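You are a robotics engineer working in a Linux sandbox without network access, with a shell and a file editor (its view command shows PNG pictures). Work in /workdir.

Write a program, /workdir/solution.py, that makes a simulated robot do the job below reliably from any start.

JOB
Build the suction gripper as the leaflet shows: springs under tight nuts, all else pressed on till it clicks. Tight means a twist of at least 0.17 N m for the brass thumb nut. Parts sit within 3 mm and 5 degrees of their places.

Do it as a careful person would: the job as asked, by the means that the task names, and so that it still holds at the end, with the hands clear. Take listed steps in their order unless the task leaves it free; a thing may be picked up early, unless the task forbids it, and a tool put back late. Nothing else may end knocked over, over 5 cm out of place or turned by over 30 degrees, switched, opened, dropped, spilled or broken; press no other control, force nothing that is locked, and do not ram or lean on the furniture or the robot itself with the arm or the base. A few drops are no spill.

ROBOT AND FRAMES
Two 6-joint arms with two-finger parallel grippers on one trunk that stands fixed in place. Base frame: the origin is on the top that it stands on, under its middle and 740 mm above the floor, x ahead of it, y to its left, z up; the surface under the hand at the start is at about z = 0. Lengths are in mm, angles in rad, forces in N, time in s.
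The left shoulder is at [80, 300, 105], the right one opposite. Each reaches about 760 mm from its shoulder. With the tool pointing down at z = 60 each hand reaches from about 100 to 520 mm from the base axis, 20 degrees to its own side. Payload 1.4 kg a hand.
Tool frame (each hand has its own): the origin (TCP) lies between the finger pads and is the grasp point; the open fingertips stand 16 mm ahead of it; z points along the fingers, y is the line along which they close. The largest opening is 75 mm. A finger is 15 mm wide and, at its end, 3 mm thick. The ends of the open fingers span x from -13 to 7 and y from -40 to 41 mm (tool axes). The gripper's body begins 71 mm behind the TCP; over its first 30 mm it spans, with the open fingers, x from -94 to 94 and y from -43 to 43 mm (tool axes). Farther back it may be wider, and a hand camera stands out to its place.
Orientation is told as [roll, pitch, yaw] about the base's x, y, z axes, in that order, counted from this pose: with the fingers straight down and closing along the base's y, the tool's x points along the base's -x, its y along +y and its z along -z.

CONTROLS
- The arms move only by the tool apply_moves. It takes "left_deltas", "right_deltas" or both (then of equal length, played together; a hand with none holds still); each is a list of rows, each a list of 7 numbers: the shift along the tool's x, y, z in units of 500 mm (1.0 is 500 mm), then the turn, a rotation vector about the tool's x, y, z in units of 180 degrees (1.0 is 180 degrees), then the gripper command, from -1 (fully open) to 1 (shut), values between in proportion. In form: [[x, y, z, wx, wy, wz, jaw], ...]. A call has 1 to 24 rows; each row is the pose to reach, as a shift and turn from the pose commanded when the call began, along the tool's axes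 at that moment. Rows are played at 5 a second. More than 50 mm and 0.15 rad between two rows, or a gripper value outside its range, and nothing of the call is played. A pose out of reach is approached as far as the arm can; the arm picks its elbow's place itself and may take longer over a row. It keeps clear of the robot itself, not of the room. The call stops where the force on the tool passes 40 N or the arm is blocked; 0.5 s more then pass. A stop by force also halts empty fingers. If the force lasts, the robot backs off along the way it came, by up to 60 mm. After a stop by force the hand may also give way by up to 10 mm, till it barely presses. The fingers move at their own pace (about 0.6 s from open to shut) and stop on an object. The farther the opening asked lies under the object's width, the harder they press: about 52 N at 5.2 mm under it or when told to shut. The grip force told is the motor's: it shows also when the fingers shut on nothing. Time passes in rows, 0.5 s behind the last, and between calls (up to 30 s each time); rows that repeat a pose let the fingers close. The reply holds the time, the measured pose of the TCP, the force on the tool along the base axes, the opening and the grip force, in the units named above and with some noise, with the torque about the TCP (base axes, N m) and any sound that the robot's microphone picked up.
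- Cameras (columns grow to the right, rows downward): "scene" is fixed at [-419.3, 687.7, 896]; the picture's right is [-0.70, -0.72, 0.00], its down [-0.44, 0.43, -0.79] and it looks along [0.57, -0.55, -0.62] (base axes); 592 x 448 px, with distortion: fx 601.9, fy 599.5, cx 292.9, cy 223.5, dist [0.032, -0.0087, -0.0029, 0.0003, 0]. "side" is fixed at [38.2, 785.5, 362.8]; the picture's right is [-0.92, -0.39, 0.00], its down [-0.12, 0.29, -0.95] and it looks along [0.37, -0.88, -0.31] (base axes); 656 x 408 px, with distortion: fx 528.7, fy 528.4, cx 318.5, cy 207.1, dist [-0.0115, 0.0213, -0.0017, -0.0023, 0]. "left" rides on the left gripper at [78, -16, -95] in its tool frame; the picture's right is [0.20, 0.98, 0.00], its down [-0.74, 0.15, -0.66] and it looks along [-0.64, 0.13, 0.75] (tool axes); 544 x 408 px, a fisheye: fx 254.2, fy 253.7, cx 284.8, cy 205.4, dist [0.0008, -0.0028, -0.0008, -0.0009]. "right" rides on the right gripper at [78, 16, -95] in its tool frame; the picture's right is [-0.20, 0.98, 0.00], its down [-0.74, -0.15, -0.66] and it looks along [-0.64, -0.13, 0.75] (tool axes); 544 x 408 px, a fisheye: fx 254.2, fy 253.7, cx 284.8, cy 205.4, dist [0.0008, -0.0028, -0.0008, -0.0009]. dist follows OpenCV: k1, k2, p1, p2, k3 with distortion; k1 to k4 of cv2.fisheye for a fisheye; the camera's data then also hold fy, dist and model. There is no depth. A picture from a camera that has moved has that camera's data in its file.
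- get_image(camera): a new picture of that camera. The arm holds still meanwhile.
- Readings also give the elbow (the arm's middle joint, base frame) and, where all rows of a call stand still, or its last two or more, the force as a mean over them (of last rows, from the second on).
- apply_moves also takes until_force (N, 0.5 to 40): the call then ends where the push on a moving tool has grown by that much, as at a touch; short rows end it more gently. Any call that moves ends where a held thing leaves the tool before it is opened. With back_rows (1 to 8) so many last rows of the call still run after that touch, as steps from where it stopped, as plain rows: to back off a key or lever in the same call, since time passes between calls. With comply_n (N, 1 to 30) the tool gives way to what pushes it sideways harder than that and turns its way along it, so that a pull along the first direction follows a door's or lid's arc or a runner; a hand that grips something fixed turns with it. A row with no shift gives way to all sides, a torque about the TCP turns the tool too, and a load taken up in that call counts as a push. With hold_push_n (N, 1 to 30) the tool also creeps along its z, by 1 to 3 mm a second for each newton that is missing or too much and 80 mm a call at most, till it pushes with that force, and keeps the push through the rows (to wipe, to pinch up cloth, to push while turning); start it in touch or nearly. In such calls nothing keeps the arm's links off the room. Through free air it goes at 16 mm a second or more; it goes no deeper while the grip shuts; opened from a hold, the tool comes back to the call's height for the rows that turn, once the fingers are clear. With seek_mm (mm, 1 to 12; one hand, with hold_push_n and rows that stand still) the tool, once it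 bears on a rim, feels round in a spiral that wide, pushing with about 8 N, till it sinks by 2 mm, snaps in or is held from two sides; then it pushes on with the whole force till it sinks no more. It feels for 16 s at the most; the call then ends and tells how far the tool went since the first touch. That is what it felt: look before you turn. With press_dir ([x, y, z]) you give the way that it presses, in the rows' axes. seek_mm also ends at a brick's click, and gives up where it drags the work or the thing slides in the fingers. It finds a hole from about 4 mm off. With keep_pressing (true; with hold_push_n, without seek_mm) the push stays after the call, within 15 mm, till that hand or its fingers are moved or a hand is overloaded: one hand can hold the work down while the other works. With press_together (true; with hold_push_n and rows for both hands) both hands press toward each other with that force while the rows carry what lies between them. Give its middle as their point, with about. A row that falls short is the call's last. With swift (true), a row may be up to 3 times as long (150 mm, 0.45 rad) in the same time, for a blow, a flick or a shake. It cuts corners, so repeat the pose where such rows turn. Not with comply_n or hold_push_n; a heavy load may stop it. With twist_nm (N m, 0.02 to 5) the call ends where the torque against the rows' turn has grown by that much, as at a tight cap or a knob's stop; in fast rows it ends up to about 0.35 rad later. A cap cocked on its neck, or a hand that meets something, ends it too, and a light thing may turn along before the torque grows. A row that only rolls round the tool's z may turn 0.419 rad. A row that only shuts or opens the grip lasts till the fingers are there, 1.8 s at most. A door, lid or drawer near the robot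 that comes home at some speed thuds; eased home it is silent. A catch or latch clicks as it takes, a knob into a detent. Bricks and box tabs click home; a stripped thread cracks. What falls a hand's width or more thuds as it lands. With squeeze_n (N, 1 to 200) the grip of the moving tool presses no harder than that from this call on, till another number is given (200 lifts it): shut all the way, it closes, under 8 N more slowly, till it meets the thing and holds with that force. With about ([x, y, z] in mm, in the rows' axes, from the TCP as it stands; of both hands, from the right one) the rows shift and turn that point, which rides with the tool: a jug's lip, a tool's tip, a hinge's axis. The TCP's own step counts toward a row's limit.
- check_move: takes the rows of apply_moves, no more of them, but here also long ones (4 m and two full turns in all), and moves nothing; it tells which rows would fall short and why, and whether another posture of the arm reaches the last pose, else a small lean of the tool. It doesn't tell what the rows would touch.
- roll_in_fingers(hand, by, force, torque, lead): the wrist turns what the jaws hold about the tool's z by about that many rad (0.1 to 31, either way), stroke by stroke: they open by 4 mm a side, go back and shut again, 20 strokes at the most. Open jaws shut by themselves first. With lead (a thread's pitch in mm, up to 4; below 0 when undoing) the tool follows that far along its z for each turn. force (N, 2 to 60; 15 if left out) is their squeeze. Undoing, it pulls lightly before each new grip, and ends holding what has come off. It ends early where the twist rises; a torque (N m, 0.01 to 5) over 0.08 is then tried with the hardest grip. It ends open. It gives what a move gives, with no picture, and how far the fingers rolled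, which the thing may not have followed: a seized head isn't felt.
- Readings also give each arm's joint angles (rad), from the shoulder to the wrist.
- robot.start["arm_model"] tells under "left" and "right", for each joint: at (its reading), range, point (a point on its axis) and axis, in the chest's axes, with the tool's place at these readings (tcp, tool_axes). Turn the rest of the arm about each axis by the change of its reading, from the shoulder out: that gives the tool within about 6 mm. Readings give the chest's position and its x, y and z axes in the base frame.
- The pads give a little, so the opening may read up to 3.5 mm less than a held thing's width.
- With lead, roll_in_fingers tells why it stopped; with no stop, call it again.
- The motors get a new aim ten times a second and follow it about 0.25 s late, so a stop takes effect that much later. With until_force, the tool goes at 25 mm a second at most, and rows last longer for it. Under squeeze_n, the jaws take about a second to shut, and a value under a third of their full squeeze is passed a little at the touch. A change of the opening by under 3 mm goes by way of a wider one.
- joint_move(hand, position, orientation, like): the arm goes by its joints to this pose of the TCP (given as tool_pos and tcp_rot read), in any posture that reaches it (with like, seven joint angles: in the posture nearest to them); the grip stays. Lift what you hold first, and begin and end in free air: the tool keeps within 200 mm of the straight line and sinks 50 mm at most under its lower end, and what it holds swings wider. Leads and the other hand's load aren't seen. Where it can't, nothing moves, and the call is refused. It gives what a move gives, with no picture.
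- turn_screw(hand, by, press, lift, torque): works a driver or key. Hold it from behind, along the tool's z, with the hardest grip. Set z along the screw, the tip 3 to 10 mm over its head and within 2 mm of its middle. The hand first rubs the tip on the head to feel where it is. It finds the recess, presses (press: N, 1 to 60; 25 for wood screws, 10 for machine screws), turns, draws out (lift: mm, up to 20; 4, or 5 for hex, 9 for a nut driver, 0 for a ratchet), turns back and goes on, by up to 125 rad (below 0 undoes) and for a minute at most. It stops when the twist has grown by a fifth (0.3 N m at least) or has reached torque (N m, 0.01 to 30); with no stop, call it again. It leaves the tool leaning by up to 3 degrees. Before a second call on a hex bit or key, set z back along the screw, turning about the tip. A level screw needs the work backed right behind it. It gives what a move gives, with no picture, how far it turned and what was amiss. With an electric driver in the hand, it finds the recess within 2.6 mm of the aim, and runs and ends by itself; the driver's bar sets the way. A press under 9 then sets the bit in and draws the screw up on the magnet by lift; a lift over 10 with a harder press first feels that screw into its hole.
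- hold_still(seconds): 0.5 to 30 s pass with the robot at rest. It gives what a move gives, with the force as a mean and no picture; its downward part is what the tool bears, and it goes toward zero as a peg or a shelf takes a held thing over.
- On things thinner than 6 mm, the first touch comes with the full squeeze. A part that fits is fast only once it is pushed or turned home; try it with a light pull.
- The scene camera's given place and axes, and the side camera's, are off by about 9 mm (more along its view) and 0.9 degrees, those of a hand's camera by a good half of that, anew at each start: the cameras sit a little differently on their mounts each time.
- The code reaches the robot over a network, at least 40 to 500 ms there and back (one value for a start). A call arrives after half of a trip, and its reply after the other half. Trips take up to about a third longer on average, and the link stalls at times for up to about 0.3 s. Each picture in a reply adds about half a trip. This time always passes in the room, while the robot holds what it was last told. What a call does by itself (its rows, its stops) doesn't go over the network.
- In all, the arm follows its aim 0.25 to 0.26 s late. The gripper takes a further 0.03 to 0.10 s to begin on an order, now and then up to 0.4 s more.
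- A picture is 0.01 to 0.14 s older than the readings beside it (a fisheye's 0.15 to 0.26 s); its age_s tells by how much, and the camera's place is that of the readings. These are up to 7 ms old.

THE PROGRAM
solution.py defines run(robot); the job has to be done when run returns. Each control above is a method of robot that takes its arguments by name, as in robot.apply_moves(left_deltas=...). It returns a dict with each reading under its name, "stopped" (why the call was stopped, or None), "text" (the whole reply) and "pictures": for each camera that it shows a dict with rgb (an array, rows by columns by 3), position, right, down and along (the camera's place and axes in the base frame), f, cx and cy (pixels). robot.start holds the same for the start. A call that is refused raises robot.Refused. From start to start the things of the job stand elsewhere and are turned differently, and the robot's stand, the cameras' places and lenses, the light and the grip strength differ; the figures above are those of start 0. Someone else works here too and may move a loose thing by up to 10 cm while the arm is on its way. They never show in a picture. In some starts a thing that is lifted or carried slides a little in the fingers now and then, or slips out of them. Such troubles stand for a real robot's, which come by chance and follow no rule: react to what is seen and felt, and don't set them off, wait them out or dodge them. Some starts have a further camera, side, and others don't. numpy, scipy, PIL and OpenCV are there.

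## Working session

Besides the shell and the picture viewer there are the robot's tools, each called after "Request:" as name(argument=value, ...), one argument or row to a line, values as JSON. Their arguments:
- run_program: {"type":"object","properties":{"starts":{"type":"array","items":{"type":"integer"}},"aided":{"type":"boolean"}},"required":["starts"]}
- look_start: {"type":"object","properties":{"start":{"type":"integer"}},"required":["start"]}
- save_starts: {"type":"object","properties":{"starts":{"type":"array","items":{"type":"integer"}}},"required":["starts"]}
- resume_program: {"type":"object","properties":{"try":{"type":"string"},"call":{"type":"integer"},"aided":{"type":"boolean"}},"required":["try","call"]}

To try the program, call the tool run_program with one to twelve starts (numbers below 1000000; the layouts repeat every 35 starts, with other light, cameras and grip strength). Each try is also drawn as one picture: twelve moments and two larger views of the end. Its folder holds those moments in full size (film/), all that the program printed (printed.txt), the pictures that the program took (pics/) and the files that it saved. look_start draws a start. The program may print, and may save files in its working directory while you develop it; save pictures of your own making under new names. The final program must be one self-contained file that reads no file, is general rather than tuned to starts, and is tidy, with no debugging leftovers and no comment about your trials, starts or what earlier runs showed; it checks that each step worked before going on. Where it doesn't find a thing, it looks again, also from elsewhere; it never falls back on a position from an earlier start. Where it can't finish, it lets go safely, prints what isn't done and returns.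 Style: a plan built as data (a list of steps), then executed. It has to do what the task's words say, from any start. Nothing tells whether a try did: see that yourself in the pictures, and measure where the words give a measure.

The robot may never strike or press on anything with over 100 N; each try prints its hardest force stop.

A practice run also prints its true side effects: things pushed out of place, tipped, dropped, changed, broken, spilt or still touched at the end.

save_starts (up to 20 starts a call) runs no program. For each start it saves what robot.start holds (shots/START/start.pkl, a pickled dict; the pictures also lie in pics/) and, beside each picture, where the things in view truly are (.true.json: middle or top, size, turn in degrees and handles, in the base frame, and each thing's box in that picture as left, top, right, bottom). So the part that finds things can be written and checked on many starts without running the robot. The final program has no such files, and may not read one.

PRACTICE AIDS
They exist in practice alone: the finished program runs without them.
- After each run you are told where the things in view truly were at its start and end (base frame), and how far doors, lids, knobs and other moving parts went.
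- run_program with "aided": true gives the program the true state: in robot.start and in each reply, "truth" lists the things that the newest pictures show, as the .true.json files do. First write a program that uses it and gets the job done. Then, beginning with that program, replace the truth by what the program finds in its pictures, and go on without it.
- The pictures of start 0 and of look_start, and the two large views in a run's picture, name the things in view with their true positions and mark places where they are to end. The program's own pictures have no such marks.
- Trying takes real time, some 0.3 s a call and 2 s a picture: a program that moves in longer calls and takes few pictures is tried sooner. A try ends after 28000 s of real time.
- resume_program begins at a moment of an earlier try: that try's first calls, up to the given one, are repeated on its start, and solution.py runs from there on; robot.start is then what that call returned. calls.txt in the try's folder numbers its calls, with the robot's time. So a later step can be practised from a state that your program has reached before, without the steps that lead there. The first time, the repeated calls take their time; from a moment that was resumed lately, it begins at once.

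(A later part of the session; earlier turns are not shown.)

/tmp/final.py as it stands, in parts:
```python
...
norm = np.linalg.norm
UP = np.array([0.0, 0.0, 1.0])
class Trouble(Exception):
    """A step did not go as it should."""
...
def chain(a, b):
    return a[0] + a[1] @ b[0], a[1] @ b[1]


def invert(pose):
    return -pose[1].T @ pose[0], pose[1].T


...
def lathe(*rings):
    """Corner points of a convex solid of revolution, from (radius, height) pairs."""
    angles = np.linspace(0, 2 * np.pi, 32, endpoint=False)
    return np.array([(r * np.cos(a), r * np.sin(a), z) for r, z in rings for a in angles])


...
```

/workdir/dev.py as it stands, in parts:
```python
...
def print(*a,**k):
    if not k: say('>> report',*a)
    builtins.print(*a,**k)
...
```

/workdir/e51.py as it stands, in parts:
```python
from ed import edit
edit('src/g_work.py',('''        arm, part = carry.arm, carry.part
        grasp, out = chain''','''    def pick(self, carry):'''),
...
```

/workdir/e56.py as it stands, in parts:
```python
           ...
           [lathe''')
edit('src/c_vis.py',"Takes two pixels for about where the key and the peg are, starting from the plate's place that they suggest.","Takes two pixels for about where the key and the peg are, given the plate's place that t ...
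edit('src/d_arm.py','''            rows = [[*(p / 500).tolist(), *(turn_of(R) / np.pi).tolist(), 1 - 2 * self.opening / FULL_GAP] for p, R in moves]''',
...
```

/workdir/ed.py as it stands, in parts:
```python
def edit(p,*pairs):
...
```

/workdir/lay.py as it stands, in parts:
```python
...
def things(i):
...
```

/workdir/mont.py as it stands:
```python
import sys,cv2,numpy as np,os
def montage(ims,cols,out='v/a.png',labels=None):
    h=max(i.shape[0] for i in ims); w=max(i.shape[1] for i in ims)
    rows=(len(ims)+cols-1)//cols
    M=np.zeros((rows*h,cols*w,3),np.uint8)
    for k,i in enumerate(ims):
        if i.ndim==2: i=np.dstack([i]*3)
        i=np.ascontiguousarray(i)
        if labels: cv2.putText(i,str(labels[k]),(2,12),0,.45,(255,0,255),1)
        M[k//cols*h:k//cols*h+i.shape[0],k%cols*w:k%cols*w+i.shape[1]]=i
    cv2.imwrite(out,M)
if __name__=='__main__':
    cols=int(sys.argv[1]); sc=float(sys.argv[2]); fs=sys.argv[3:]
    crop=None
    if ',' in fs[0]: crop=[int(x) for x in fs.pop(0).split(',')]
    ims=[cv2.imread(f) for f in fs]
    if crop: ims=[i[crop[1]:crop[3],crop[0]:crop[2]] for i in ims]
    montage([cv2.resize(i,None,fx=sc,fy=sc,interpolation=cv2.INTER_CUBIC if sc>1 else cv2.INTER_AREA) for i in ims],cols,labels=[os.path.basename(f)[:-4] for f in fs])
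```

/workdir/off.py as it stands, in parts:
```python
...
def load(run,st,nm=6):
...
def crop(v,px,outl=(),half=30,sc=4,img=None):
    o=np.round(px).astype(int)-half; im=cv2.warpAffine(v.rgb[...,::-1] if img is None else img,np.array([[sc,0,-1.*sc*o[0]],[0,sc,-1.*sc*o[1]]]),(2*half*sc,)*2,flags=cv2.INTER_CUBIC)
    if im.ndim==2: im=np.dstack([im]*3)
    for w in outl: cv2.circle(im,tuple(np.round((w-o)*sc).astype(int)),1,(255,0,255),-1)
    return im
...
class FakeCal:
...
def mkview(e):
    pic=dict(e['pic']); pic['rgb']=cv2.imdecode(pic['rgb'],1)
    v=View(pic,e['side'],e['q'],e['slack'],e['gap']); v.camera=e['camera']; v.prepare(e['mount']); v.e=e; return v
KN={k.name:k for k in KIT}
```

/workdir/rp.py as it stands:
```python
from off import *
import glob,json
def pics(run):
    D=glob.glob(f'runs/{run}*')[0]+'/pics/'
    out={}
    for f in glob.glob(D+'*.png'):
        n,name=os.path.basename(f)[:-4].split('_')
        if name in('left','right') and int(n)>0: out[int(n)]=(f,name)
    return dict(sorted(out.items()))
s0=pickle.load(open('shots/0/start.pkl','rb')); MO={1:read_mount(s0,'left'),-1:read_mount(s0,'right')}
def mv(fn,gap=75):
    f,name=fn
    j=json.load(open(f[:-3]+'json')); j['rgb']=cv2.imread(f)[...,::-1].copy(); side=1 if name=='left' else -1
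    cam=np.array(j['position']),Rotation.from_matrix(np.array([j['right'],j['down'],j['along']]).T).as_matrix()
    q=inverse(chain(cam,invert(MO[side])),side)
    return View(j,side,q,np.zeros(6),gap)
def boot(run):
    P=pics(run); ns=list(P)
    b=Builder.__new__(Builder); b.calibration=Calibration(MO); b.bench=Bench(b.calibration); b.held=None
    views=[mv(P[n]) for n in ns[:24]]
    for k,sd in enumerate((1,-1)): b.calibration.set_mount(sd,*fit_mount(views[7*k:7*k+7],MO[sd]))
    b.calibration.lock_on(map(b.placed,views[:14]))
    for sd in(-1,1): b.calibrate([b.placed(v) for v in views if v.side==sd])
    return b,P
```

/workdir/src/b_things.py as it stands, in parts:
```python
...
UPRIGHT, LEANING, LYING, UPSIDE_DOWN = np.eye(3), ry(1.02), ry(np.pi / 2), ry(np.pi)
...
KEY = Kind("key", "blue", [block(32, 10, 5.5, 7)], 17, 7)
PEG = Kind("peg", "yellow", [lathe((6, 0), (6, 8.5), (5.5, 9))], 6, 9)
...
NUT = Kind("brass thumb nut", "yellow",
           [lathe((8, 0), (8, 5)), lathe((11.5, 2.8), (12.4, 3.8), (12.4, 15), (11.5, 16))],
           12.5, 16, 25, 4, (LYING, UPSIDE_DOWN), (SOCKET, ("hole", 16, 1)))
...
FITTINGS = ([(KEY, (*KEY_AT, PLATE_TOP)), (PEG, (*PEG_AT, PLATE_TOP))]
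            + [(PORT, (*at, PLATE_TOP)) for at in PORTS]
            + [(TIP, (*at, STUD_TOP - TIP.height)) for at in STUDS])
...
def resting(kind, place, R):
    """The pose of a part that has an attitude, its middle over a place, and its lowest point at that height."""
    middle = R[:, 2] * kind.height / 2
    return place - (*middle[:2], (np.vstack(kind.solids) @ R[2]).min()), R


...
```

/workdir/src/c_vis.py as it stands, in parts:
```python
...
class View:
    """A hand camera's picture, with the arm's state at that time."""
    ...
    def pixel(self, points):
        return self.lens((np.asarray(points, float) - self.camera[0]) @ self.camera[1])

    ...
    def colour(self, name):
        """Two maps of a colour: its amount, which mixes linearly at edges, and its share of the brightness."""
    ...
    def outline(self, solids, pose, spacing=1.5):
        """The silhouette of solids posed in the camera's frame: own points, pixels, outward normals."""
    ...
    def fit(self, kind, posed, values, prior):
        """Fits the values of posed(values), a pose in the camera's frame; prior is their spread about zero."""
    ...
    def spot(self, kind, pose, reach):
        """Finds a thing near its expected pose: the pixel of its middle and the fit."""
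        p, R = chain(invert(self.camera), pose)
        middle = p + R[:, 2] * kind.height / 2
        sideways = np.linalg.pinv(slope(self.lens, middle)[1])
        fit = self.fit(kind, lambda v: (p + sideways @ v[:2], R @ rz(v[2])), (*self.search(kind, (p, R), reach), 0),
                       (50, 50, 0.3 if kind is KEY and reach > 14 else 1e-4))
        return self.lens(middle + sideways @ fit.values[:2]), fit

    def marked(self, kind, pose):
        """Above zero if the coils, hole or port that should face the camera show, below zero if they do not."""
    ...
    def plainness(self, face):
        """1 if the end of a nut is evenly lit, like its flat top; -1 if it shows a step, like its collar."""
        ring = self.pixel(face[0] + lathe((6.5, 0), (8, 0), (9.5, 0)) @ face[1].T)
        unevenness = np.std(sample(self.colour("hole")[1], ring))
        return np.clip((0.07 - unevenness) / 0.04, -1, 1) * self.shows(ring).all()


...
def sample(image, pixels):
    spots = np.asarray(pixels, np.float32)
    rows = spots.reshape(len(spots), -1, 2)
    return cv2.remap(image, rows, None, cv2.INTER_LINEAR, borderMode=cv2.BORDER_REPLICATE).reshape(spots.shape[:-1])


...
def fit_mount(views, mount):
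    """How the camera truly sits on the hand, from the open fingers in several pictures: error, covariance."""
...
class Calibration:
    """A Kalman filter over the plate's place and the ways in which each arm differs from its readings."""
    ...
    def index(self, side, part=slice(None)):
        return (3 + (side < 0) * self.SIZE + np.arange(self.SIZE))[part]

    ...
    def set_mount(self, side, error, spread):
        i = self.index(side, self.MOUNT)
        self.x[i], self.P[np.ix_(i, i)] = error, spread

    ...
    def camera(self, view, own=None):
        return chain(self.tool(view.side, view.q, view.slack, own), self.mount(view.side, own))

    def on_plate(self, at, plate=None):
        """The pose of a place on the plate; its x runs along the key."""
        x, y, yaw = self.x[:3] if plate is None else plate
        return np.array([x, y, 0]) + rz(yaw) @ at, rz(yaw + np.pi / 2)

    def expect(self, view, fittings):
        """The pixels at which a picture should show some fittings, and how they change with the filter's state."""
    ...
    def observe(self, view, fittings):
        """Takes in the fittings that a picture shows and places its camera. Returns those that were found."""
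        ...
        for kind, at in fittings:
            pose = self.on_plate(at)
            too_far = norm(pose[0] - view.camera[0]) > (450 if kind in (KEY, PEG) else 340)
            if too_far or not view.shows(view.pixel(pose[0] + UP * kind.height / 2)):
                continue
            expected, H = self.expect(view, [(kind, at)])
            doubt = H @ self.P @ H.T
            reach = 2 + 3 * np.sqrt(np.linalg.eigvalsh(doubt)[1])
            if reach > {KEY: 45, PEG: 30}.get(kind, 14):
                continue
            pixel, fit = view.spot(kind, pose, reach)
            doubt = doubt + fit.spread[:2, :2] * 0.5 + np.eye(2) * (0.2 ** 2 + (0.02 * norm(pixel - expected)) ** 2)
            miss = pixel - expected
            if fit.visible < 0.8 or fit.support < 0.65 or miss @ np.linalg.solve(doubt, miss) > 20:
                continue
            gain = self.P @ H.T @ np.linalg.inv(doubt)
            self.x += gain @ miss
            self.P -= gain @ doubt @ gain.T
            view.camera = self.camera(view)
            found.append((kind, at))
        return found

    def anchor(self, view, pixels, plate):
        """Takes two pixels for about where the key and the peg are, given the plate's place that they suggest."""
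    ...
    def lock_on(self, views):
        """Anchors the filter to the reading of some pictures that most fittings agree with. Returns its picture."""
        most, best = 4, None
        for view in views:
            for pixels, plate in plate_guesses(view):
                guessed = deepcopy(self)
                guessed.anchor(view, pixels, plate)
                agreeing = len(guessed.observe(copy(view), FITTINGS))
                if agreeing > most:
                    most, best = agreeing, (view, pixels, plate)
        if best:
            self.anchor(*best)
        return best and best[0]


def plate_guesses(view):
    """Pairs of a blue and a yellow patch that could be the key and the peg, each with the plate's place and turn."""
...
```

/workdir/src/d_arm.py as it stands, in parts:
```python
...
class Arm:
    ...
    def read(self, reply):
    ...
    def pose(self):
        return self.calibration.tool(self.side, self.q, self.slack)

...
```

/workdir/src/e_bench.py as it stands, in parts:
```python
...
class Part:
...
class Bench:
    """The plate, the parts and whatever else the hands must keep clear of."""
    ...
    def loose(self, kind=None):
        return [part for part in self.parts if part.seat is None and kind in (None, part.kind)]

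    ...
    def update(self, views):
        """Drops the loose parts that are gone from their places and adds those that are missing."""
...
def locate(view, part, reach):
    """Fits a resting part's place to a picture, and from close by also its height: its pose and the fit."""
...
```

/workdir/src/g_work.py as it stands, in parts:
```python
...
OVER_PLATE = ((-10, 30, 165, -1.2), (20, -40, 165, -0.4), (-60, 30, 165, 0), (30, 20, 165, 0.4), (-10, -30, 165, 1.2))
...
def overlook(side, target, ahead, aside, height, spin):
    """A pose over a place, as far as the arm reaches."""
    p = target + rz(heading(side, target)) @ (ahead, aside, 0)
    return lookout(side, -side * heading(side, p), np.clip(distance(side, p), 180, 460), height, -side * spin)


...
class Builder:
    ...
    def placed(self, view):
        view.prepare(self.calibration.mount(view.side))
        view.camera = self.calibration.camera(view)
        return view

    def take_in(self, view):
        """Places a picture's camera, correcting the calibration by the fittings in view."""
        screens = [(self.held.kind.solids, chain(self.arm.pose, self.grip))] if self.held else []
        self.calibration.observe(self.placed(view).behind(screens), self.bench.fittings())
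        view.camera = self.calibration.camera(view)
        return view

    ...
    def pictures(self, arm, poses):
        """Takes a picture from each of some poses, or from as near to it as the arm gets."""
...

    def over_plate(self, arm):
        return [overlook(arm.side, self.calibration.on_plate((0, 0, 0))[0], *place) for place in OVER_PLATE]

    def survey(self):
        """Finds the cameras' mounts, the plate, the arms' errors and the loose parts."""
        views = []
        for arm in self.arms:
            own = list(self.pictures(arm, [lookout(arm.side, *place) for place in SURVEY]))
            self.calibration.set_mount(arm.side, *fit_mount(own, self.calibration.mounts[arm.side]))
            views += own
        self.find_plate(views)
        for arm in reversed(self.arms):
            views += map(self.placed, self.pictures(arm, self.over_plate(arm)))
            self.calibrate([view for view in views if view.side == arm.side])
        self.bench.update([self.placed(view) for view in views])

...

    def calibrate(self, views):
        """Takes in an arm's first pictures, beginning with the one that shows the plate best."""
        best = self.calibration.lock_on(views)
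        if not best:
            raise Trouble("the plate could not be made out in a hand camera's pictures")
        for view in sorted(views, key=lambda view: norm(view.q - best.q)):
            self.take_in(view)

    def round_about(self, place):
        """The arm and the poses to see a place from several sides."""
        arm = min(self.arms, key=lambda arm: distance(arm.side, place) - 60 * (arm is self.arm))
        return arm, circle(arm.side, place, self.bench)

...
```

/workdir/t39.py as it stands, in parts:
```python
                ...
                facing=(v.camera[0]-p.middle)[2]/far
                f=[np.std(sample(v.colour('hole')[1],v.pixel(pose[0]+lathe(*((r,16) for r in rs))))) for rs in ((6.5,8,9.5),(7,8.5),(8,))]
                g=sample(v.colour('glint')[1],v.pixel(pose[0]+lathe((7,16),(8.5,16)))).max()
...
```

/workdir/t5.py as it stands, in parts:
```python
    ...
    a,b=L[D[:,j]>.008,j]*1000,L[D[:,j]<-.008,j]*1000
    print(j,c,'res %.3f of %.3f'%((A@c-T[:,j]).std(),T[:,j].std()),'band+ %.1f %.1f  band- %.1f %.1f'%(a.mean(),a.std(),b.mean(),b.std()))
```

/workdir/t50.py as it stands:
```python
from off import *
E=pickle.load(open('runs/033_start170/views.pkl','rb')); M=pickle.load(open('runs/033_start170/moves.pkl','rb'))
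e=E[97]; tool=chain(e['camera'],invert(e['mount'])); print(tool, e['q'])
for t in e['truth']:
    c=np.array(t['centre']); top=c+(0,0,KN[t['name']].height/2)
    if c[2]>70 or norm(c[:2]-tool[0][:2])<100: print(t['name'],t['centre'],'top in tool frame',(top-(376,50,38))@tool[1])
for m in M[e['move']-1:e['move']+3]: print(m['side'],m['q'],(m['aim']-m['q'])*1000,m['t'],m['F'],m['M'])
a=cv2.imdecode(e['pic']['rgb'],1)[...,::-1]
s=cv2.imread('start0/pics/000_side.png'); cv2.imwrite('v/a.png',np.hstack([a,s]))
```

View /workdir/v/a.png

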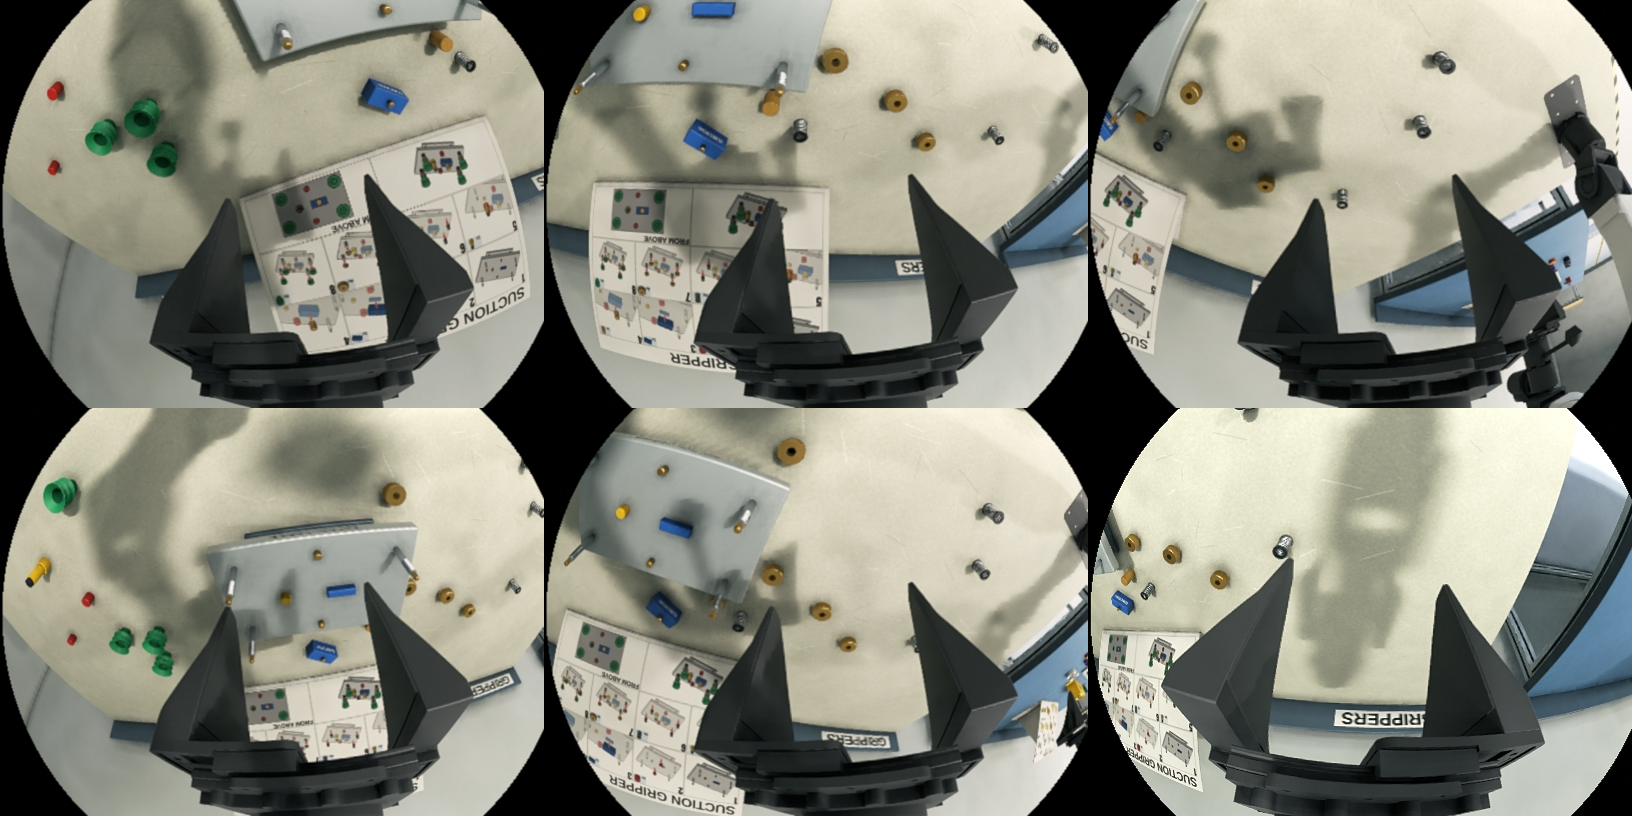

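```bash
cd /workdir && grep -A2 "^plate" runs/036_start4/out.txt; cat > t44.py <<'E'
from rp import *
E=pickle.load(open('runs/036_start4/views.pkl','rb'))
def mk(e):
    pic=dict(e['pic']); pic['rgb']=cv2.imdecode(pic['rgb'],1); return View(pic,e['side'],e['q'],e['slack'],e['gap'])
b=Builder.__new__(Builder); b.calibration=cal=Calibration(MO); b.bench=Bench(b.calibration); b.held=None
views=[mk(e) for e in E[:27]]
for k,sd in enumerate((1,-1)): b.calibration.set_mount(sd,*fit_mount(views[7*k:7*k+7],MO[sd]))
_spot=View.spot; ims=[]
def spot(s,kind,pose,reach):
    r=_spot(s,kind,pose,reach)
    if V: print('   ',kind.name,round(reach),r[0]-s.pixel(pose[0]+UP*kind.height/2),round(r[1].support,2),round(r[1].visible,2),r[1].values[2].round(3))
    if V and kind is KEY: ims.append(crop(s,r[0],s.outline(kind.solids,chain(invert(s.camera),pose))[1]+r[1].values[:2],half=30,sc=5))
    return r
View.spot=spot
for n,v in enumerate(map(b.placed,views)):
    for px,pl in plate_guesses(v):
        if abs(pl[2])<.3:
            V=n in(11,15,19); g=deepcopy(cal); g.anchor(v,px,pl); print(n,v.side,np.round(pl,2),len(g.observe(copy(v),FITTINGS)))
montage(ims,3)
E
timeout 100 python3 t44.py
```

```text
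plate [ 340.71 -250.69   -0.  ] [ 340 -250]
1 [-0.23  0.3  -0.39  0.49  0.04  2.61] [-0.43  0.06 -0.74] [-10.11   4.06   7.4 ]
-1 [-0.42  0.48 -1.25  0.05 -2.14 -0.38] [ 0.38 -0.02 -1.49] [ 7.7  -5.18 -0.01]
2 1 [ 329.29 -232.24   -0.05] 4
8 -1 [ 335.99 -262.06    0.11] 0
10 -1 [ 357.25 -273.62    0.1 ] 1
10 -1 [ 356.45 -261.53    0.09] 1
    key 17 [-1.4   0.65] 0.58 1.0 -0.019
    peg 17 [ 0.67 -0.73] 1.0 1.0 0.0
11 -1 [ 325.3  -259.8     0.06] 1
    key 17 [1.79 0.69] 0.64 1.0 -0.006
    peg 17 [-0.55 -0.81] 1.0 1.0 -0.0
15 -1 [ 343.6  -264.74    0.06] 1
17 -1 [ 334.28 -251.82    0.03] 7
18 -1 [ 332.55 -246.94    0.02] 6
18 -1 [ 332.58 -257.94    0.02] 6
    key 17 [-1.97  0.38] 1.0 1.0 -0.003
    peg 17 [ 0.12 -0.4 ] 1.0 1.0 0.0
    port 8 [-1.61 -1.  ] 1.0 1.0 0.0
    port 4 [0.23 0.13] 1.0 1.0 -0.0
    stud tip 6 [0.21 0.59] 1.0 1.0 0.0
    stud tip 5 [-0.36 -0.84] 0.9 1.0 0.0
    stud tip 4 [0.32 0.01] 0.91 1.0 0.0
19 -1 [ 332.35 -252.87    0.02] 7
    key 17 [-0.82 -0.12] 1.0 1.0 -0.005
    peg 17 [ 0.15 -0.44] 1.0 1.0 0.0
    port 8 [-1.51 -0.96] 1.0 1.0 0.0
    port 4 [0.3  0.06] 1.0 1.0 -0.0
    stud tip 6 [0.15 0.51] 1.0 1.0 0.0
    stud tip 5 [-0.32 -0.84] 0.9 1.0 0.0
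    stud tip 4 [ 0.33 -0.  ] 0.91 1.0 0.0
19 -1 [ 332.34 -254.69    0.02] 7
20 -1 [ 332.02 -264.69    0.05] 1
21 -1 [ 336.29 -268.56    0.02] 7
21 -1 [ 335.9  -259.05    0.03] 7
22 -1 [ 333.82 -266.88    0.01] 7
24 1 [ 334.54 -236.06   -0.08] 1
24 1 [ 332.94 -252.14   -0.07] 1
25 1 [ 332.98 -237.91   -0.06] 5
```

```bash
cd /workdir && cat > t45.py <<'E'
from rp import *
import re
def first(run):
    P=pics(run); ns=list(P); sides=[P[n][1][0] for n in ns]
    k=''.join(sides).index('rrrrrlllll',14)
    return [mv(P[n]) for n in ns[:k+10]],k
def counts(cal,views):
    out=[]
    for v in views:
        m=0
        for px,pl in plate_guesses(v):
            g=deepcopy(cal); g.anchor(v,px,pl); m=max(m,len(g.observe(copy(v),FITTINGS)))
        out.append(m)
    return ''.join(map(str,sorted(out)[::-1][:4]))
for d in sorted(glob.glob('runs/'+sys.argv[1]+'*')):
    run=os.path.basename(d)+'/'
    views,k=first(run[:-1]+'/../'+run[:-1]+'/pics/..'[:0]) if False else (None,None)
    import rp
    P={}
    for f in glob.glob(d+'/pics/*.png'):
        n,name=os.path.basename(f)[:-4].split('_')
        if name in('left','right') and int(n)>0: P[int(n)]=(f,name)
    P=dict(sorted(P.items())); ns=list(P); k=''.join(P[n][1][0] for n in ns).index('rrrrrlllll',14); views=[mv(P[n]) for n in ns[:k+10]]
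    b=Builder.__new__(Builder); b.calibration=cal=Calibration(MO); b.bench=Bench(cal); b.held=None
    for j,sd in enumerate((1,-1)): cal.set_mount(sd,*fit_mount(views[7*j:7*j+7],MO[sd]))
    list(map(b.placed,views)); r=[counts(cal,views[:14])]; cal.lock_on(views[:k])
    for sd in(-1,1):
        own=[b.placed(v) for v in views if v.side==sd]; r.append(counts(cal,own)); b.calibrate(own)
    print(run[:-1].replace('_start',':'),k-14,*r,'%.1f %.1f'%tuple(cal.x[:2]),end=' | ',flush=True)
E
(timeout 560 python3 t45.py "03[15]" > o1.txt 2>&1 &) ; timeout 560 python3 t45.py "03[36]" > o2.txt 2>&1; sleep 5; cat o1.txt; echo; cat o2.txt
```

```text
031:105 0 6532 8765 7776 337.6 -49.3 | 031:106 0 8653 8776 7776 338.8 -50.9 | 031:107 0 7521 7652 8777 338.8 -49.2 | 031:108 0 7662 7777 8866 340.2 47.3 | 031:109 0 6411 7776 7544 340.2 -249.0 | 031:110 0 7741 7776 8776 289.4 -0.3 | 031:111 0 6641 8766 8877 337.7 50.4 | 031:112 0 7531 8877 7777 288.3 -100.9 | 031:113 2 4110 7776 7654 339.6 -249.4 | 031:114 0 6641 8765 8877 339.9 50.7 | 031:118 0 8554 7776 8876 288.5 -50.2 | 031:136 0 8721 8877 8877 289.1 100.0 | 035:185 0 6541 8777 8777 338.8 -149.8 | 035:186 0 6643 8753 7777 339.5 151.1 | 035:187 0 5332 7776 8777 339.2 -50.8 | 035:189 0 7754 7766 7777 288.2 -0.1 | 035:190 0 8741 8887 8877 288.3 -100.2 | 035:191 0 7652 8877 8887 339.3 48.9 | 035:192 0 8541 6661 8877 336.9 -100.3 | 035:193 0 8752 8877 8877 338.3 50.2 | 035:194 0 8664 8876 8777 338.7 49.4 | 035:195 0 8644 8776 8776 339.1 48.9 | 035:196 0 7665 8777 8776 339.5 48.3 | 035:197 0 7754 8766 7776 288.0 0.4 | 
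033:158 0 8654 8876 8877 338.3 50.7 | 033:161 0 6521 8777 8776 339.3 48.3 | 033:162 0 7744 8766 7776 289.2 0.5 | 033:163 0 6541 8777 8877 339.8 -151.5 | 033:164 0 5411 8887 8776 339.0 -149.9 | 033:165 2 4310 8887 8777 338.9 -150.3 | 033:166 0 7652 8766 8776 341.3 52.0 | 033:167 4 4111 7776 5544 338.9 -249.0 | 033:168 0 8654 8877 8877 338.6 -50.2 | 033:169 0 6431 8877 8777 338.3 -150.4 | 033:170 0 6521 7766 8766 339.3 -99.5 | 033:36 0 8642 8766 8776 338.6 -51.1 | 036:13 0 7554 7665 7777 289.5 -49.4 | 036:192 0 8551 6655 8777 337.4 -99.0 | 036:2 0 7521 6652 8777 339.3 -50.0 | 036:25 2 4411 8888 7777 338.9 -150.3 | 036:31 0 8611 8777 8877 288.9 99.1 | 036:32 0 6431 8776 8776 339.0 -49.5 | 036:34 2 4411 8876 8777 337.7 -150.5 | 036:4 4 4111 7777 6444 340.8 -249.8 | 036:5 0 7754 7776 7777 289.7 0.0 | 036:7 0 6111 8877 7766 287.9 -101.1 | 036:8 0 7110 7776 6542 338.5 -249.1 | 036:9 0 8654 8876 8766 338.9 49.6 | 
```

```bash
cd /workdir && python3 - <<'E'
from ed import edit
edit('src/g_work.py',('    def over_plate(','    def survey('),'''    def over_plate(self, arm, aside=0):
        return [overlook(arm.side, self.calibration.on_plate((0, aside, 0))[0], *place) for place in OVER_PLATE]

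''')
edit('src/g_work.py','''            views += map(self.placed, self.pictures(arm, self.over_plate(arm)))
            self.calibrate([view for view in views if view.side == arm.side])
''','''            for aside in (0, 70, -70):
                views += map(self.placed, self.pictures(arm, self.over_plate(arm, aside)))
                if self.calibrate([view for view in views if view.side == arm.side]):
                    break
            else:
                raise Trouble(f"the plate could not be made out by the {arm.name} hand's camera")
''')
edit('src/g_work.py',('    def calibrate(','    def round_about('),'''    def calibrate(self, views):
        """Takes in an arm's first pictures, from the one that shows the plate best. Tells whether one shows it."""
        best = self.calibration.lock_on(views)
        if best:
            for view in sorted(views, key=lambda view: norm(view.q - best.q)):
                self.take_in(view)
        return bool(best)

''')
edit('src/c_vis.py','''            if fit.visible < 0.8 or fit.support < 0.65 or miss @ np.linalg.solve(doubt, miss) > 20:''','''            if fit.visible < 0.8 or fit.support < (0.5 if rough else 0.65) or miss @ np.linalg.solve(doubt, miss) > 20:''')
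edit('src/c_vis.py','''            miss = pixel - expected
''','''            miss, rough = pixel - expected, kind is KEY and reach > NARROW_SEARCH
''')
edit('src/c_vis.py','{KEY: 45, PEG: 30}.get(kind, 14)','{KEY: 45, PEG: 30}.get(kind, NARROW_SEARCH)')
edit('src/c_vis.py','kind is KEY and reach > 14 else','kind is KEY and reach > NARROW_SEARCH else')
edit('src/c_vis.py','''pictures

@dataclass
class Fit:''','''pictures

NARROW_SEARCH = 14    # pixels; a small fitting that is sought farther afield may be mistaken


@dataclass
class Fit:''')
edit('src/c_vis.py','most, best = 4, None','most, best = 3, None')
s=open('t45.py').read()
s=s.replace("g=deepcopy(cal); g.anchor(v,px,pl); m=max(m,len(g.observe(copy(v),FITTINGS)))","g=deepcopy(cal); g.anchor(v,px,pl); c=len(g.observe(copy(v),FITTINGS)); m=max(m,c); W[0]=max(W[0],c*(abs(pl[2])>.35))")
s=s.replace("def counts","W=[0]\ndef counts").replace("'%.1f %.1f'%tuple(cal.x[:2]),","'%.1f %.1f'%tuple(cal.x[:2]),'w%d'%W[0],").replace("    b=Builder.__new__","    W[0]=0\n    b=Builder.__new__")
open('t45.py','w').write(s)
E
(timeout 560 python3 t45.py "03[15]" > o1.txt 2>&1 &) ; timeout 560 python3 t45.py "03[36]" > o2.txt 2>&1; sleep 8; cat o1.txt; echo; cat o2.txt
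```

```text
031:105 0 8653 8776 8776 337.0 -49.1 w3 | 031:106 0 8765 8777 7776 338.8 -50.9 w2 | 031:107 0 8765 8766 8777 338.7 -49.1 w3 | 031:108 0 7664 7777 8866 340.2 47.3 w2 | 031:109 0 6441 7776 7544 340.2 -249.0 w5 | 031:110 0 7741 8777 8776 289.3 0.1 w3 | 031:111 0 6654 8777 8877 337.7 50.4 w3 | 031:112 0 7531 8877 7777 288.3 -100.9 w7 | 031:113 2 4110 7776 7654 339.6 -249.4 w2 | 031:114 0 8666 8776 8877 339.4 50.7 w4 | 031:118 0 8655 7777 8876 288.5 -50.2 w3 | 031:136 0 8721 8877 8877 289.1 100.0 w1 | 035:185 0 6544 8777 8887 338.8 -149.8 w2 | 035:186 0 6644 8887 7777 340.2 149.5 w3 | 035:187 0 8533 7776 8777 339.2 -50.9 w3 | 035:189 0 7754 7766 7777 288.2 -0.1 w3 | 035:190 0 8743 8887 8877 288.3 -100.2 w6 | 035:191 0 7765 8877 8887 339.6 48.7 w3 | 035:192 0 8554 6665 8877 336.9 -100.3 w6 | 035:193 0 8765 8877 8877 338.3 50.2 w1 | 035:194 0 8666 8876 8777 338.7 49.4 w4 | 035:195 0 8664 8776 8776 339.1 48.9 w1 | 035:196 0 7665 8777 8776 339.5 48.3 w1 | 035:197 0 7754 8766 7776 288.0 0.4 w3 | 
033:158 0 8655 8876 8877 338.3 50.7 w1 | 033:161 0 8765 8777 8777 339.8 48.4 w1 | 033:162 0 7744 8766 7776 289.2 0.5 w3 | 033:163 0 6544 8777 8887 339.8 -151.5 w1 | 033:164 0 5442 8888 8777 339.0 -149.9 w8 | 033:165 2 4430 8887 8777 338.9 -150.3 w1 | 033:166 0 7665 8766 8776 341.3 52.0 w4 | 033:167 4 5411 7776 5544 339.4 -249.0 w1 | 033:168 0 8665 8877 8877 338.6 -50.2 w6 | 033:169 0 6443 8877 8777 338.3 -150.4 w2 | 033:170 0 7665 7766 8776 339.1 -99.4 w6 | 033:36 0 8764 8776 8776 338.6 -51.1 w1 | 036:13 0 7554 7666 7777 289.5 -49.4 w1 | 036:192 0 8551 7665 8777 337.9 -99.4 w7 | 036:2 0 8753 6653 8777 339.2 -50.1 w6 | 036:25 2 4441 8888 8777 339.3 -150.2 w4 | 036:31 0 8611 8777 8877 288.9 99.1 w1 | 036:32 0 8643 8777 8776 339.1 -49.6 w6 | 036:34 2 5441 8877 8877 338.3 -150.5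 w3 | 036:4 4 7441 7777 6544 341.1 -249.8 w3 | 036:5 0 7754 8777 7777 289.4 0.4 w2 | 036:7 0 6111 8877 7766 287.8 -101.1 w1 | 036:8 0 7410 7776 6542 338.5 -249.1 w1 | 036:9 0 8665 8876 8766 338.9 49.6 w1 | 
```

```bash
cd /workdir && python3 - <<'E'
s=open('t45.py').read()
s=s.replace("W[0]=max(W[0],c*(abs(pl[2])>.35))","G.append((c,v,g.expect(v,FITTINGS)[0]))").replace("W=[0]\n","W=[0]; G=[]\n").replace("    W[0]=0\n","    G.clear()\n")
s=s.replace("k-14,*r,'%.1f %.1f'%tuple(cal.x[:2]),'w%d'%W[0],","max([0]+[c for c,v,px in G if np.sqrt(np.mean((px-cal.expect(v,FITTINGS)[0])**2))>8]),")
open('t46.py','w').write(s)
E
(timeout 560 python3 t46.py "03[15]" > o1.txt 2>&1 &) ; timeout 560 python3 t46.py "03[36]" > o2.txt 2>&1; sleep 8; cat o1.txt; echo; cat o2.txt
```

```text
031:105 2 | 031:106 2 | 031:107 1 | 031:108 2 | 031:109 1 | 031:110 1 | 031:111 1 | 031:112 1 | 031:113 2 | 031:114 1 | 031:118 1 | 031:136 1 | 035:185 2 | 035:186 1 | 035:187 2 | 035:189 1 | 035:190 2 | 035:191 1 | 035:192 2 | 035:193 1 | 035:194 1 | 035:195 1 | 035:196 1 | 035:197 1 | 
033:158 1 | 033:161 1 | 033:162 2 | 033:163 1 | 033:164 2 | 033:165 1 | 033:166 2 | 033:167 1 | 033:168 2 | 033:169 2 | 033:170 2 | 033:36 1 | 036:13 1 | 036:192 1 | 036:2 2 | 036:25 1 | 036:31 1 | 036:32 2 | 036:34 1 | 036:4 2 | 036:5 2 | 036:7 1 | 036:8 2 | 036:9 1 | 
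```

```bash
cd /workdir && cat > t47.py <<'E'
from rp import *
for d in sorted(glob.glob('runs/'+sys.argv[1]+'*')):
    P={}
    for f in glob.glob(d+'/pics/*.png'):
        n,name=os.path.basename(f)[:-4].split('_')
        if name in('left','right') and int(n)>0: P[int(n)]=(f,name)
    P=dict(sorted(P.items())); ns=list(P); k=''.join(P[n][1][0] for n in ns).index('rrrrrlllll',14); views=[mv(P[n]) for n in ns[:k+10]]
    b=Builder.__new__(Builder); b.calibration=cal=Calibration(MO); b.bench=Bench(cal); b.held=None
    for j,sd in enumerate((1,-1)): cal.set_mount(sd,*fit_mount(views[7*j:7*j+7],MO[sd]))
    cal.lock_on(list(map(b.placed,views))[:k])
    for sd in(-1,1): assert b.calibrate([b.placed(v) for v in views if v.side==sd])
    b.bench.update([b.placed(v) for v in views])
    st=int(d.split('start')[1]); T=lay.things(st%35)
    err=[min([999]+[norm((p.middle-t['centre'])[:2]) for p in b.bench.parts if p.kind.name==t['name']]) for t in T if t['name'] in KN]
    print(st,len(b.bench.parts),'%.0f'%max(err),end=' | ',flush=True)
E
cat > t48.py <<'E'
from off import *
import glob,re
res=Counter()
for d in sorted(glob.glob('runs/0[23]*')):
    if not os.path.exists(d+'/out.txt') or not os.path.exists(d+'/views.pkl'): continue
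    L=open(d+'/out.txt').read().split('\n'); E=None; group=[]; seen=[]
    for l in L:
        if l.startswith('>> look_from'): group=[]
        if l.startswith('look '): group.append(int(l.split()[1]))
        if l.startswith('found brass') and 'tilt' in l and 3<=len(group)<=5:
            x=[float(a) for a in re.findall(r'-?\d+\.?\d*(?:e-?\d+)?',l)]
            if len(x)!=11: continue
            mid,ax,err,tilt=np.array(x[:3]),np.array(x[3:6]),np.array(x[6:9]),x[9]
            if norm(err)>8: continue
            if E is None: E=pickle.load(open(d+'/views.pkl','rb'))
            if np.median([norm(E[n]['camera'][0]-mid) for n in group])>290 or 'parts' not in E[group[0]]: continue
            e=E[group[0]]; b=Bench(FakeCal(e['plate'])); b.parts=[q for q in(Part(KN[k],p,s) for k,p,s in e['parts']) if norm(q.middle-mid)>15]; b.upset[NUT]=UP*(1 if tilt>90 else -1)
            b.update([mkview(E[n]) for n in group])
            c=[p for p in b.loose(NUT) if norm(p.middle-mid)<12]
            got=round(np.degrees(np.arccos(np.clip(c[0].pose[1][2,2],-1,1)))) if c else None
            flip=bool(c and got==90 and c[0].pose[1][:,2]@ax<0)
            res[(int(round(tilt/90)*90),got,flip)]+=1
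            if got!=round(tilt/90)*90 or flip: print(d,group,mid,tilt,got,flip)
print(res)
E
(timeout 570 python3 t47.py "03[1356]" > o1.txt 2>&1 &) ; timeout 570 python3 t48.py; cat o1.txt
```

```text
runs/032_start159 [90, 91, 92, 93, 94] [237. 211.   8.] 0.0 180 False
runs/034_start5 [134, 135, 136, 137, 138] [369. 102.   8.] 0.0 180 False
runs/036_start32 [126, 127, 128, 129, 130] [ 534. -188.   12.] 90.0 90 True
runs/036_start4 [226, 227, 228] [184.  -1.  12.] 90.0 90 True
runs/036_start4 [233, 234, 235] [190.  -5.   8.] 0.0 180 False
runs/036_start5 [90, 91, 92, 93, 94] [371. 212.   8.] 0.0 180 False
Counter({(0, 0, False): 40, (90, 90, False): 7, (180, 180, False): 6, (0, 180, False): 4, (90, 90, True): 2})
105 17 6 | 106 17 5 | 
```

```bash
cd /workdir && cat > t49.py <<'E'
from off import *
ims=[]
for d,g,mid in (('032_start159',range(90,95),(237,211)),('034_start5',range(134,139),(369,102)),('036_start4',range(233,236),(190,-5)),('036_start5',range(90,95),(371,212)),('036_start7',range(114,119),(341,-407))):
    E=pickle.load(open(f'runs/{d}/views.pkl','rb')); V=[mkview(E[n]) for n in g]
    for R in (UPRIGHT,UPSIDE_DOWN):
        for v in V:
            p=Part(NUT,resting(NUT,np.array([*mid,0.]),R)); far=norm(p.middle-v.camera[0]); pose,fit=locate(v,p,2+6*254/far)
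            top=Part(NUT,pose).middle+8*UP
            print('%.0f s%.2f v%.2f m%.2f p%.1f'%(far,fit.support,fit.visible,v.marked(NUT,pose),v.plainness((top,UPRIGHT))),end=' | ')
            h=int(20*254/far); im=crop(v,v.pixel(Part(NUT,pose).middle),v.pixel(top+lathe((6.5,0),(9.5,0))),half=h,sc=3)
            ims.append(cv2.resize(im,(158,158)))
        print(); ims+=[ims[0]*0]*(5-len(V))
montage(ims,10)
E
timeout 200 python3 t49.py; cat o1.txt
```

```text
295 s1.00 v1.00 m-0.25 p-1.0 | 234 s1.00 v0.55 m0.00 p-0.0 | 190 s0.00 v0.00 m0.00 p0.0 | 200 s0.00 v0.00 m0.00 p0.0 | 258 s1.00 v1.00 m0.65 p0.4 | 
295 s1.00 v1.00 m0.51 p-1.0 | 234 s1.00 v0.53 m0.00 p-0.0 | 190 s0.00 v0.00 m0.00 p0.0 | 200 s0.00 v0.00 m0.00 p0.0 | 258 s1.00 v1.00 m0.46 p-1.0 | 
294 s0.00 v0.00 m0.00 p0.0 | 248 s1.00 v1.00 m0.45 p0.0 | 198 s0.92 v1.00 m0.13 p-0.7 | 175 s1.00 v0.83 m-0.00 p-1.0 | 208 s0.51 v1.00 m-0.07 p-1.0 | 
294 s0.00 v0.00 m0.00 p0.0 | 248 s1.00 v1.00 m0.49 p-0.7 | 198 s0.90 v1.00 m0.75 p-0.7 | 175 s1.00 v0.84 m1.00 p-1.0 | 208 s0.49 v1.00 m0.82 p-1.0 | 
215 s1.00 v1.00 m0.33 p-0.1 | 215 s1.00 v1.00 m-0.08 p-1.0 | 212 s0.26 v1.00 m-0.86 p-1.0 | 
215 s1.00 v1.00 m0.67 p-1.0 | 215 s1.00 v1.00 m0.74 p-1.0 | 212 s0.25 v1.00 m0.38 p-1.0 | 
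185 s0.95 v1.00 m-0.02 p-0.9 | 208 s0.97 v1.00 m0.80 p1.0 | 239 s1.00 v0.51 m0.00 p-0.0 | 299 s0.87 v1.00 m0.81 p1.0 | 322 s1.00 v1.00 m0.66 p0.8 | 
185 s0.92 v1.00 m0.80 p-0.9 | 208 s0.97 v1.00 m-0.27 p0.8 | 239 s1.00 v0.50 m0.00 p-0.0 | 299 s0.91 v1.00 m0.51 p-0.7 | 322 s0.95 v1.00 m0.58 p-0.9 | 
168 s0.98 v1.00 m0.09 p-0.8 | 187 s1.00 v1.00 m-0.05 p-0.5 | 217 s0.97 v1.00 m-0.25 p-1.0 | 244 s1.00 v0.36 m0.00 p-0.0 | 256 s1.00 v1.00 m-0.42 p-1.0 | 
168 s0.94 v1.00 m0.89 p-0.8 | 187 s1.00 v1.00 m0.51 p-0.6 | 217 s0.95 v1.00 m0.93 p-1.0 | 244 s1.00 v0.32 m0.00 p-0.0 | 256 s1.00 v1.00 m0.95 p-1.0 | 
105 17 6 | 106 17 5 | 107 17 4 | 108 17 5 | 
```

View /workdir/v/a.png

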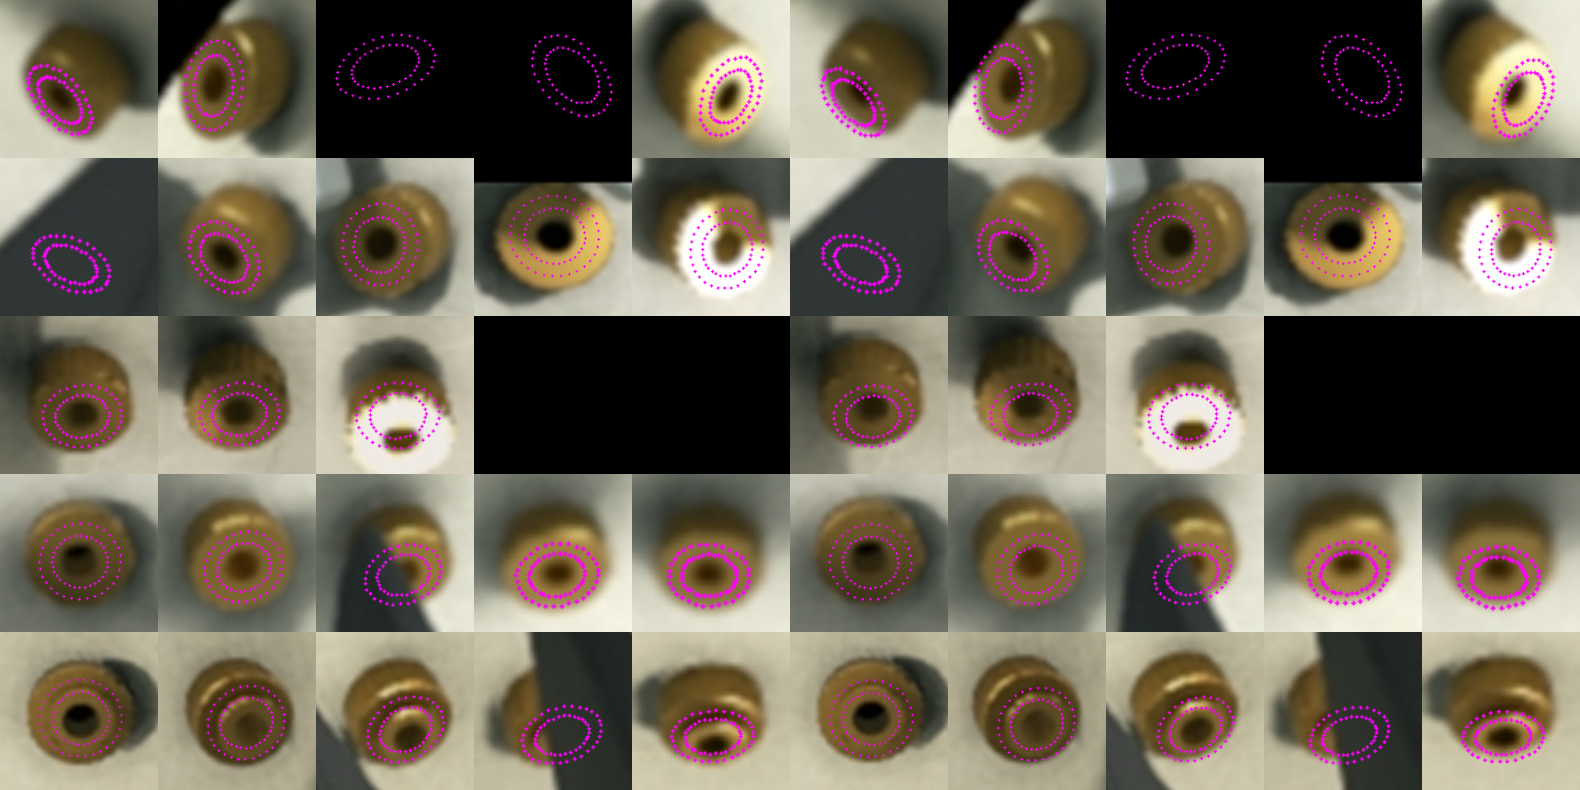

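```bash
cd /workdir && python3 - <<'E'
s=open('t39.py').read()
a=s.index("                f=[np.std"); 
s=s[:a]+'''                rs=np.arange(5,11.6,0.5)
                out.append((tilt>90,far,facing,d,tuple(mid),sample(v.colour('hole')[1],v.pixel(pose[0]+lathe(*((r,16) for r in rs)))).reshape(len(rs),32)))
pickle.dump(out,open('nuts.pkl','wb'))
'''
open('t50.py','w').write(s)
E
timeout 500 python3 t50.py; cat > t51.py <<'E'
import pickle,numpy as np
np.set_printoptions(precision=1,suppress=True,linewidth=200)
D=pickle.load(open('nuts.pkl','rb')); rs=np.arange(5,11.6,.5); u=np.array([d[0] for d in D]); X=np.array([d[5] for d in D])
I=lambda *r:[int((x-5)*2) for x in r]
F={}
for r in((6.5,8,9.5),(6,8,10),(6.5,8.5,10.5),(7,8.5,10),(6.5,7.5,8.5,9.5)):
    A=X[:,I(*r)]
    F['std',r]=A.std((1,2))
    F['radial std',r]=A.std(1).mean(1)
    F['radial2',r]=abs(np.diff(A,2,axis=1)).mean((1,2))
    F['radial2rms',r]=np.diff(A,2,axis=1).std((1,2))
    F['ang2',r]=abs(2*A-np.roll(A,2,2)-np.roll(A,-2,2)).mean((1,2))
    F['opp',r]=(A+np.roll(A,16,2)).std((1,2))
for k,f in F.items():
    print(k,'miss %.1f'%(100*np.mean(f[~u][:,None]>f[u])),np.percentile(f[~u],(50,90,97))*100,np.percentile(f[u],(0,10,50))*100)
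E
python3 t51.py; cat o1.txt
```

```text
('std', (6.5, 8, 9.5)) miss 1.3 [1.8 6.1 9.7] [ 8.   8.9 13.1]
('radial std', (6.5, 8, 9.5)) miss 0.0 [0.6 1.6 2.4] [4.2 5.  6.2]
('radial2', (6.5, 8, 9.5)) miss 0.0 [1.  2.3 2.7] [ 3.4  6.9 11.1]
('radial2rms', (6.5, 8, 9.5)) miss 0.0 [1.  2.4 3.2] [ 4.1  7.5 12.5]
('ang2', (6.5, 8, 9.5)) miss 0.2 [1.1 2.3 3.1] [3.3 4.2 5.5]
('opp', (6.5, 8, 9.5)) miss 0.2 [1.6 5.1 7. ] [ 7.3 10.  13.9]
('std', (6, 8, 10)) miss 1.1 [2.4 6.8 9.7] [ 8.5  9.5 13.6]
('radial std', (6, 8, 10)) miss 0.1 [1.  2.7 3.9] [4.4 6.3 8. ]
('radial2', (6, 8, 10)) miss 0.2 [2.1 4.2 5.3] [ 4.3  9.2 16. ]
('radial2rms', (6, 8, 10)) miss 0.1 [2.1 4.3 5.3] [ 5.3 10.6 17.3]
('ang2', (6, 8, 10)) miss 0.3 [1.3 2.4 3.3] [3.1 4.2 5.6]
('opp', (6, 8, 10)) miss 0.6 [2.5 6.5 9. ] [ 7.1  9.9 14.4]
('std', (6.5, 8.5, 10.5)) miss 1.8 [ 2.6  7.3 10.3] [ 7.7  8.7 12.8]
('radial std', (6.5, 8.5, 10.5)) miss 0.2 [1.1 2.7 3.9] [4.1 5.2 6.7]
('radial2', (6.5, 8.5, 10.5)) miss 0.0 [2.2 4.4 5.7] [ 6.7  9.1 12.8]
('radial2rms', (6.5, 8.5, 10.5)) miss 0.1 [2.4 5.  6.1] [ 6.1  8.8 14.5]
('ang2', (6.5, 8.5, 10.5)) miss 0.4 [1.5 2.7 3.7] [3.3 4.1 5.6]
('opp', (6.5, 8.5, 10.5)) miss 0.7 [2.7 7.  9.6] [ 8.3 10.1 13.8]
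('std', (7, 8.5, 10)) miss 2.1 [ 2.   6.5 10. ] [ 7.1  7.9 13. ]
('radial std', (7, 8.5, 10)) miss 0.1 [0.7 1.7 2.5] [3.2 4.  5.1]
('radial2', (7, 8.5, 10)) miss 0.0 [1.  2.4 3. ] [4.3 5.4 7.9]
('radial2rms', (7, 8.5, 10)) miss 0.1 [1.2 2.9 3.4] [3.5 5.3 9. ]
('ang2', (7, 8.5, 10)) miss 0.4 [1.2 2.4 3.4] [3.4 4.  5.3]
('opp', (7, 8.5, 10)) miss 0.5 [1.8 5.3 7.3] [ 6.4  8.8 12. ]
('std', (6.5, 7.5, 8.5, 9.5)) miss 1.4 [1.8 6.  9.6] [ 7.7  8.7 13.2]
('radial std', (6.5, 7.5, 8.5, 9.5)) miss 0.0 [0.6 1.5 2.2] [3.9 4.8 5.8]
('radial2', (6.5, 7.5, 8.5, 9.5)) miss 0.0 [0.6 1.1 1.3] [2.4 3.6 5.2]
('radial2rms', (6.5, 7.5, 8.5, 9.5)) miss 0.0 [0.7 1.4 1.7] [2.8 4.1 6.3]
('ang2', (6.5, 7.5, 8.5, 9.5)) miss 0.2 [1.1 2.3 3.1] [3.3 4.2 5.4]
('opp', (6.5, 7.5, 8.5, 9.5)) miss 0.2 [1.5 4.7 6.8] [ 7.2  9.8 13.6]
105 17 6 | 106 17 5 | 107 17 4 | 108 17 5 | 109 17 7 | 
```

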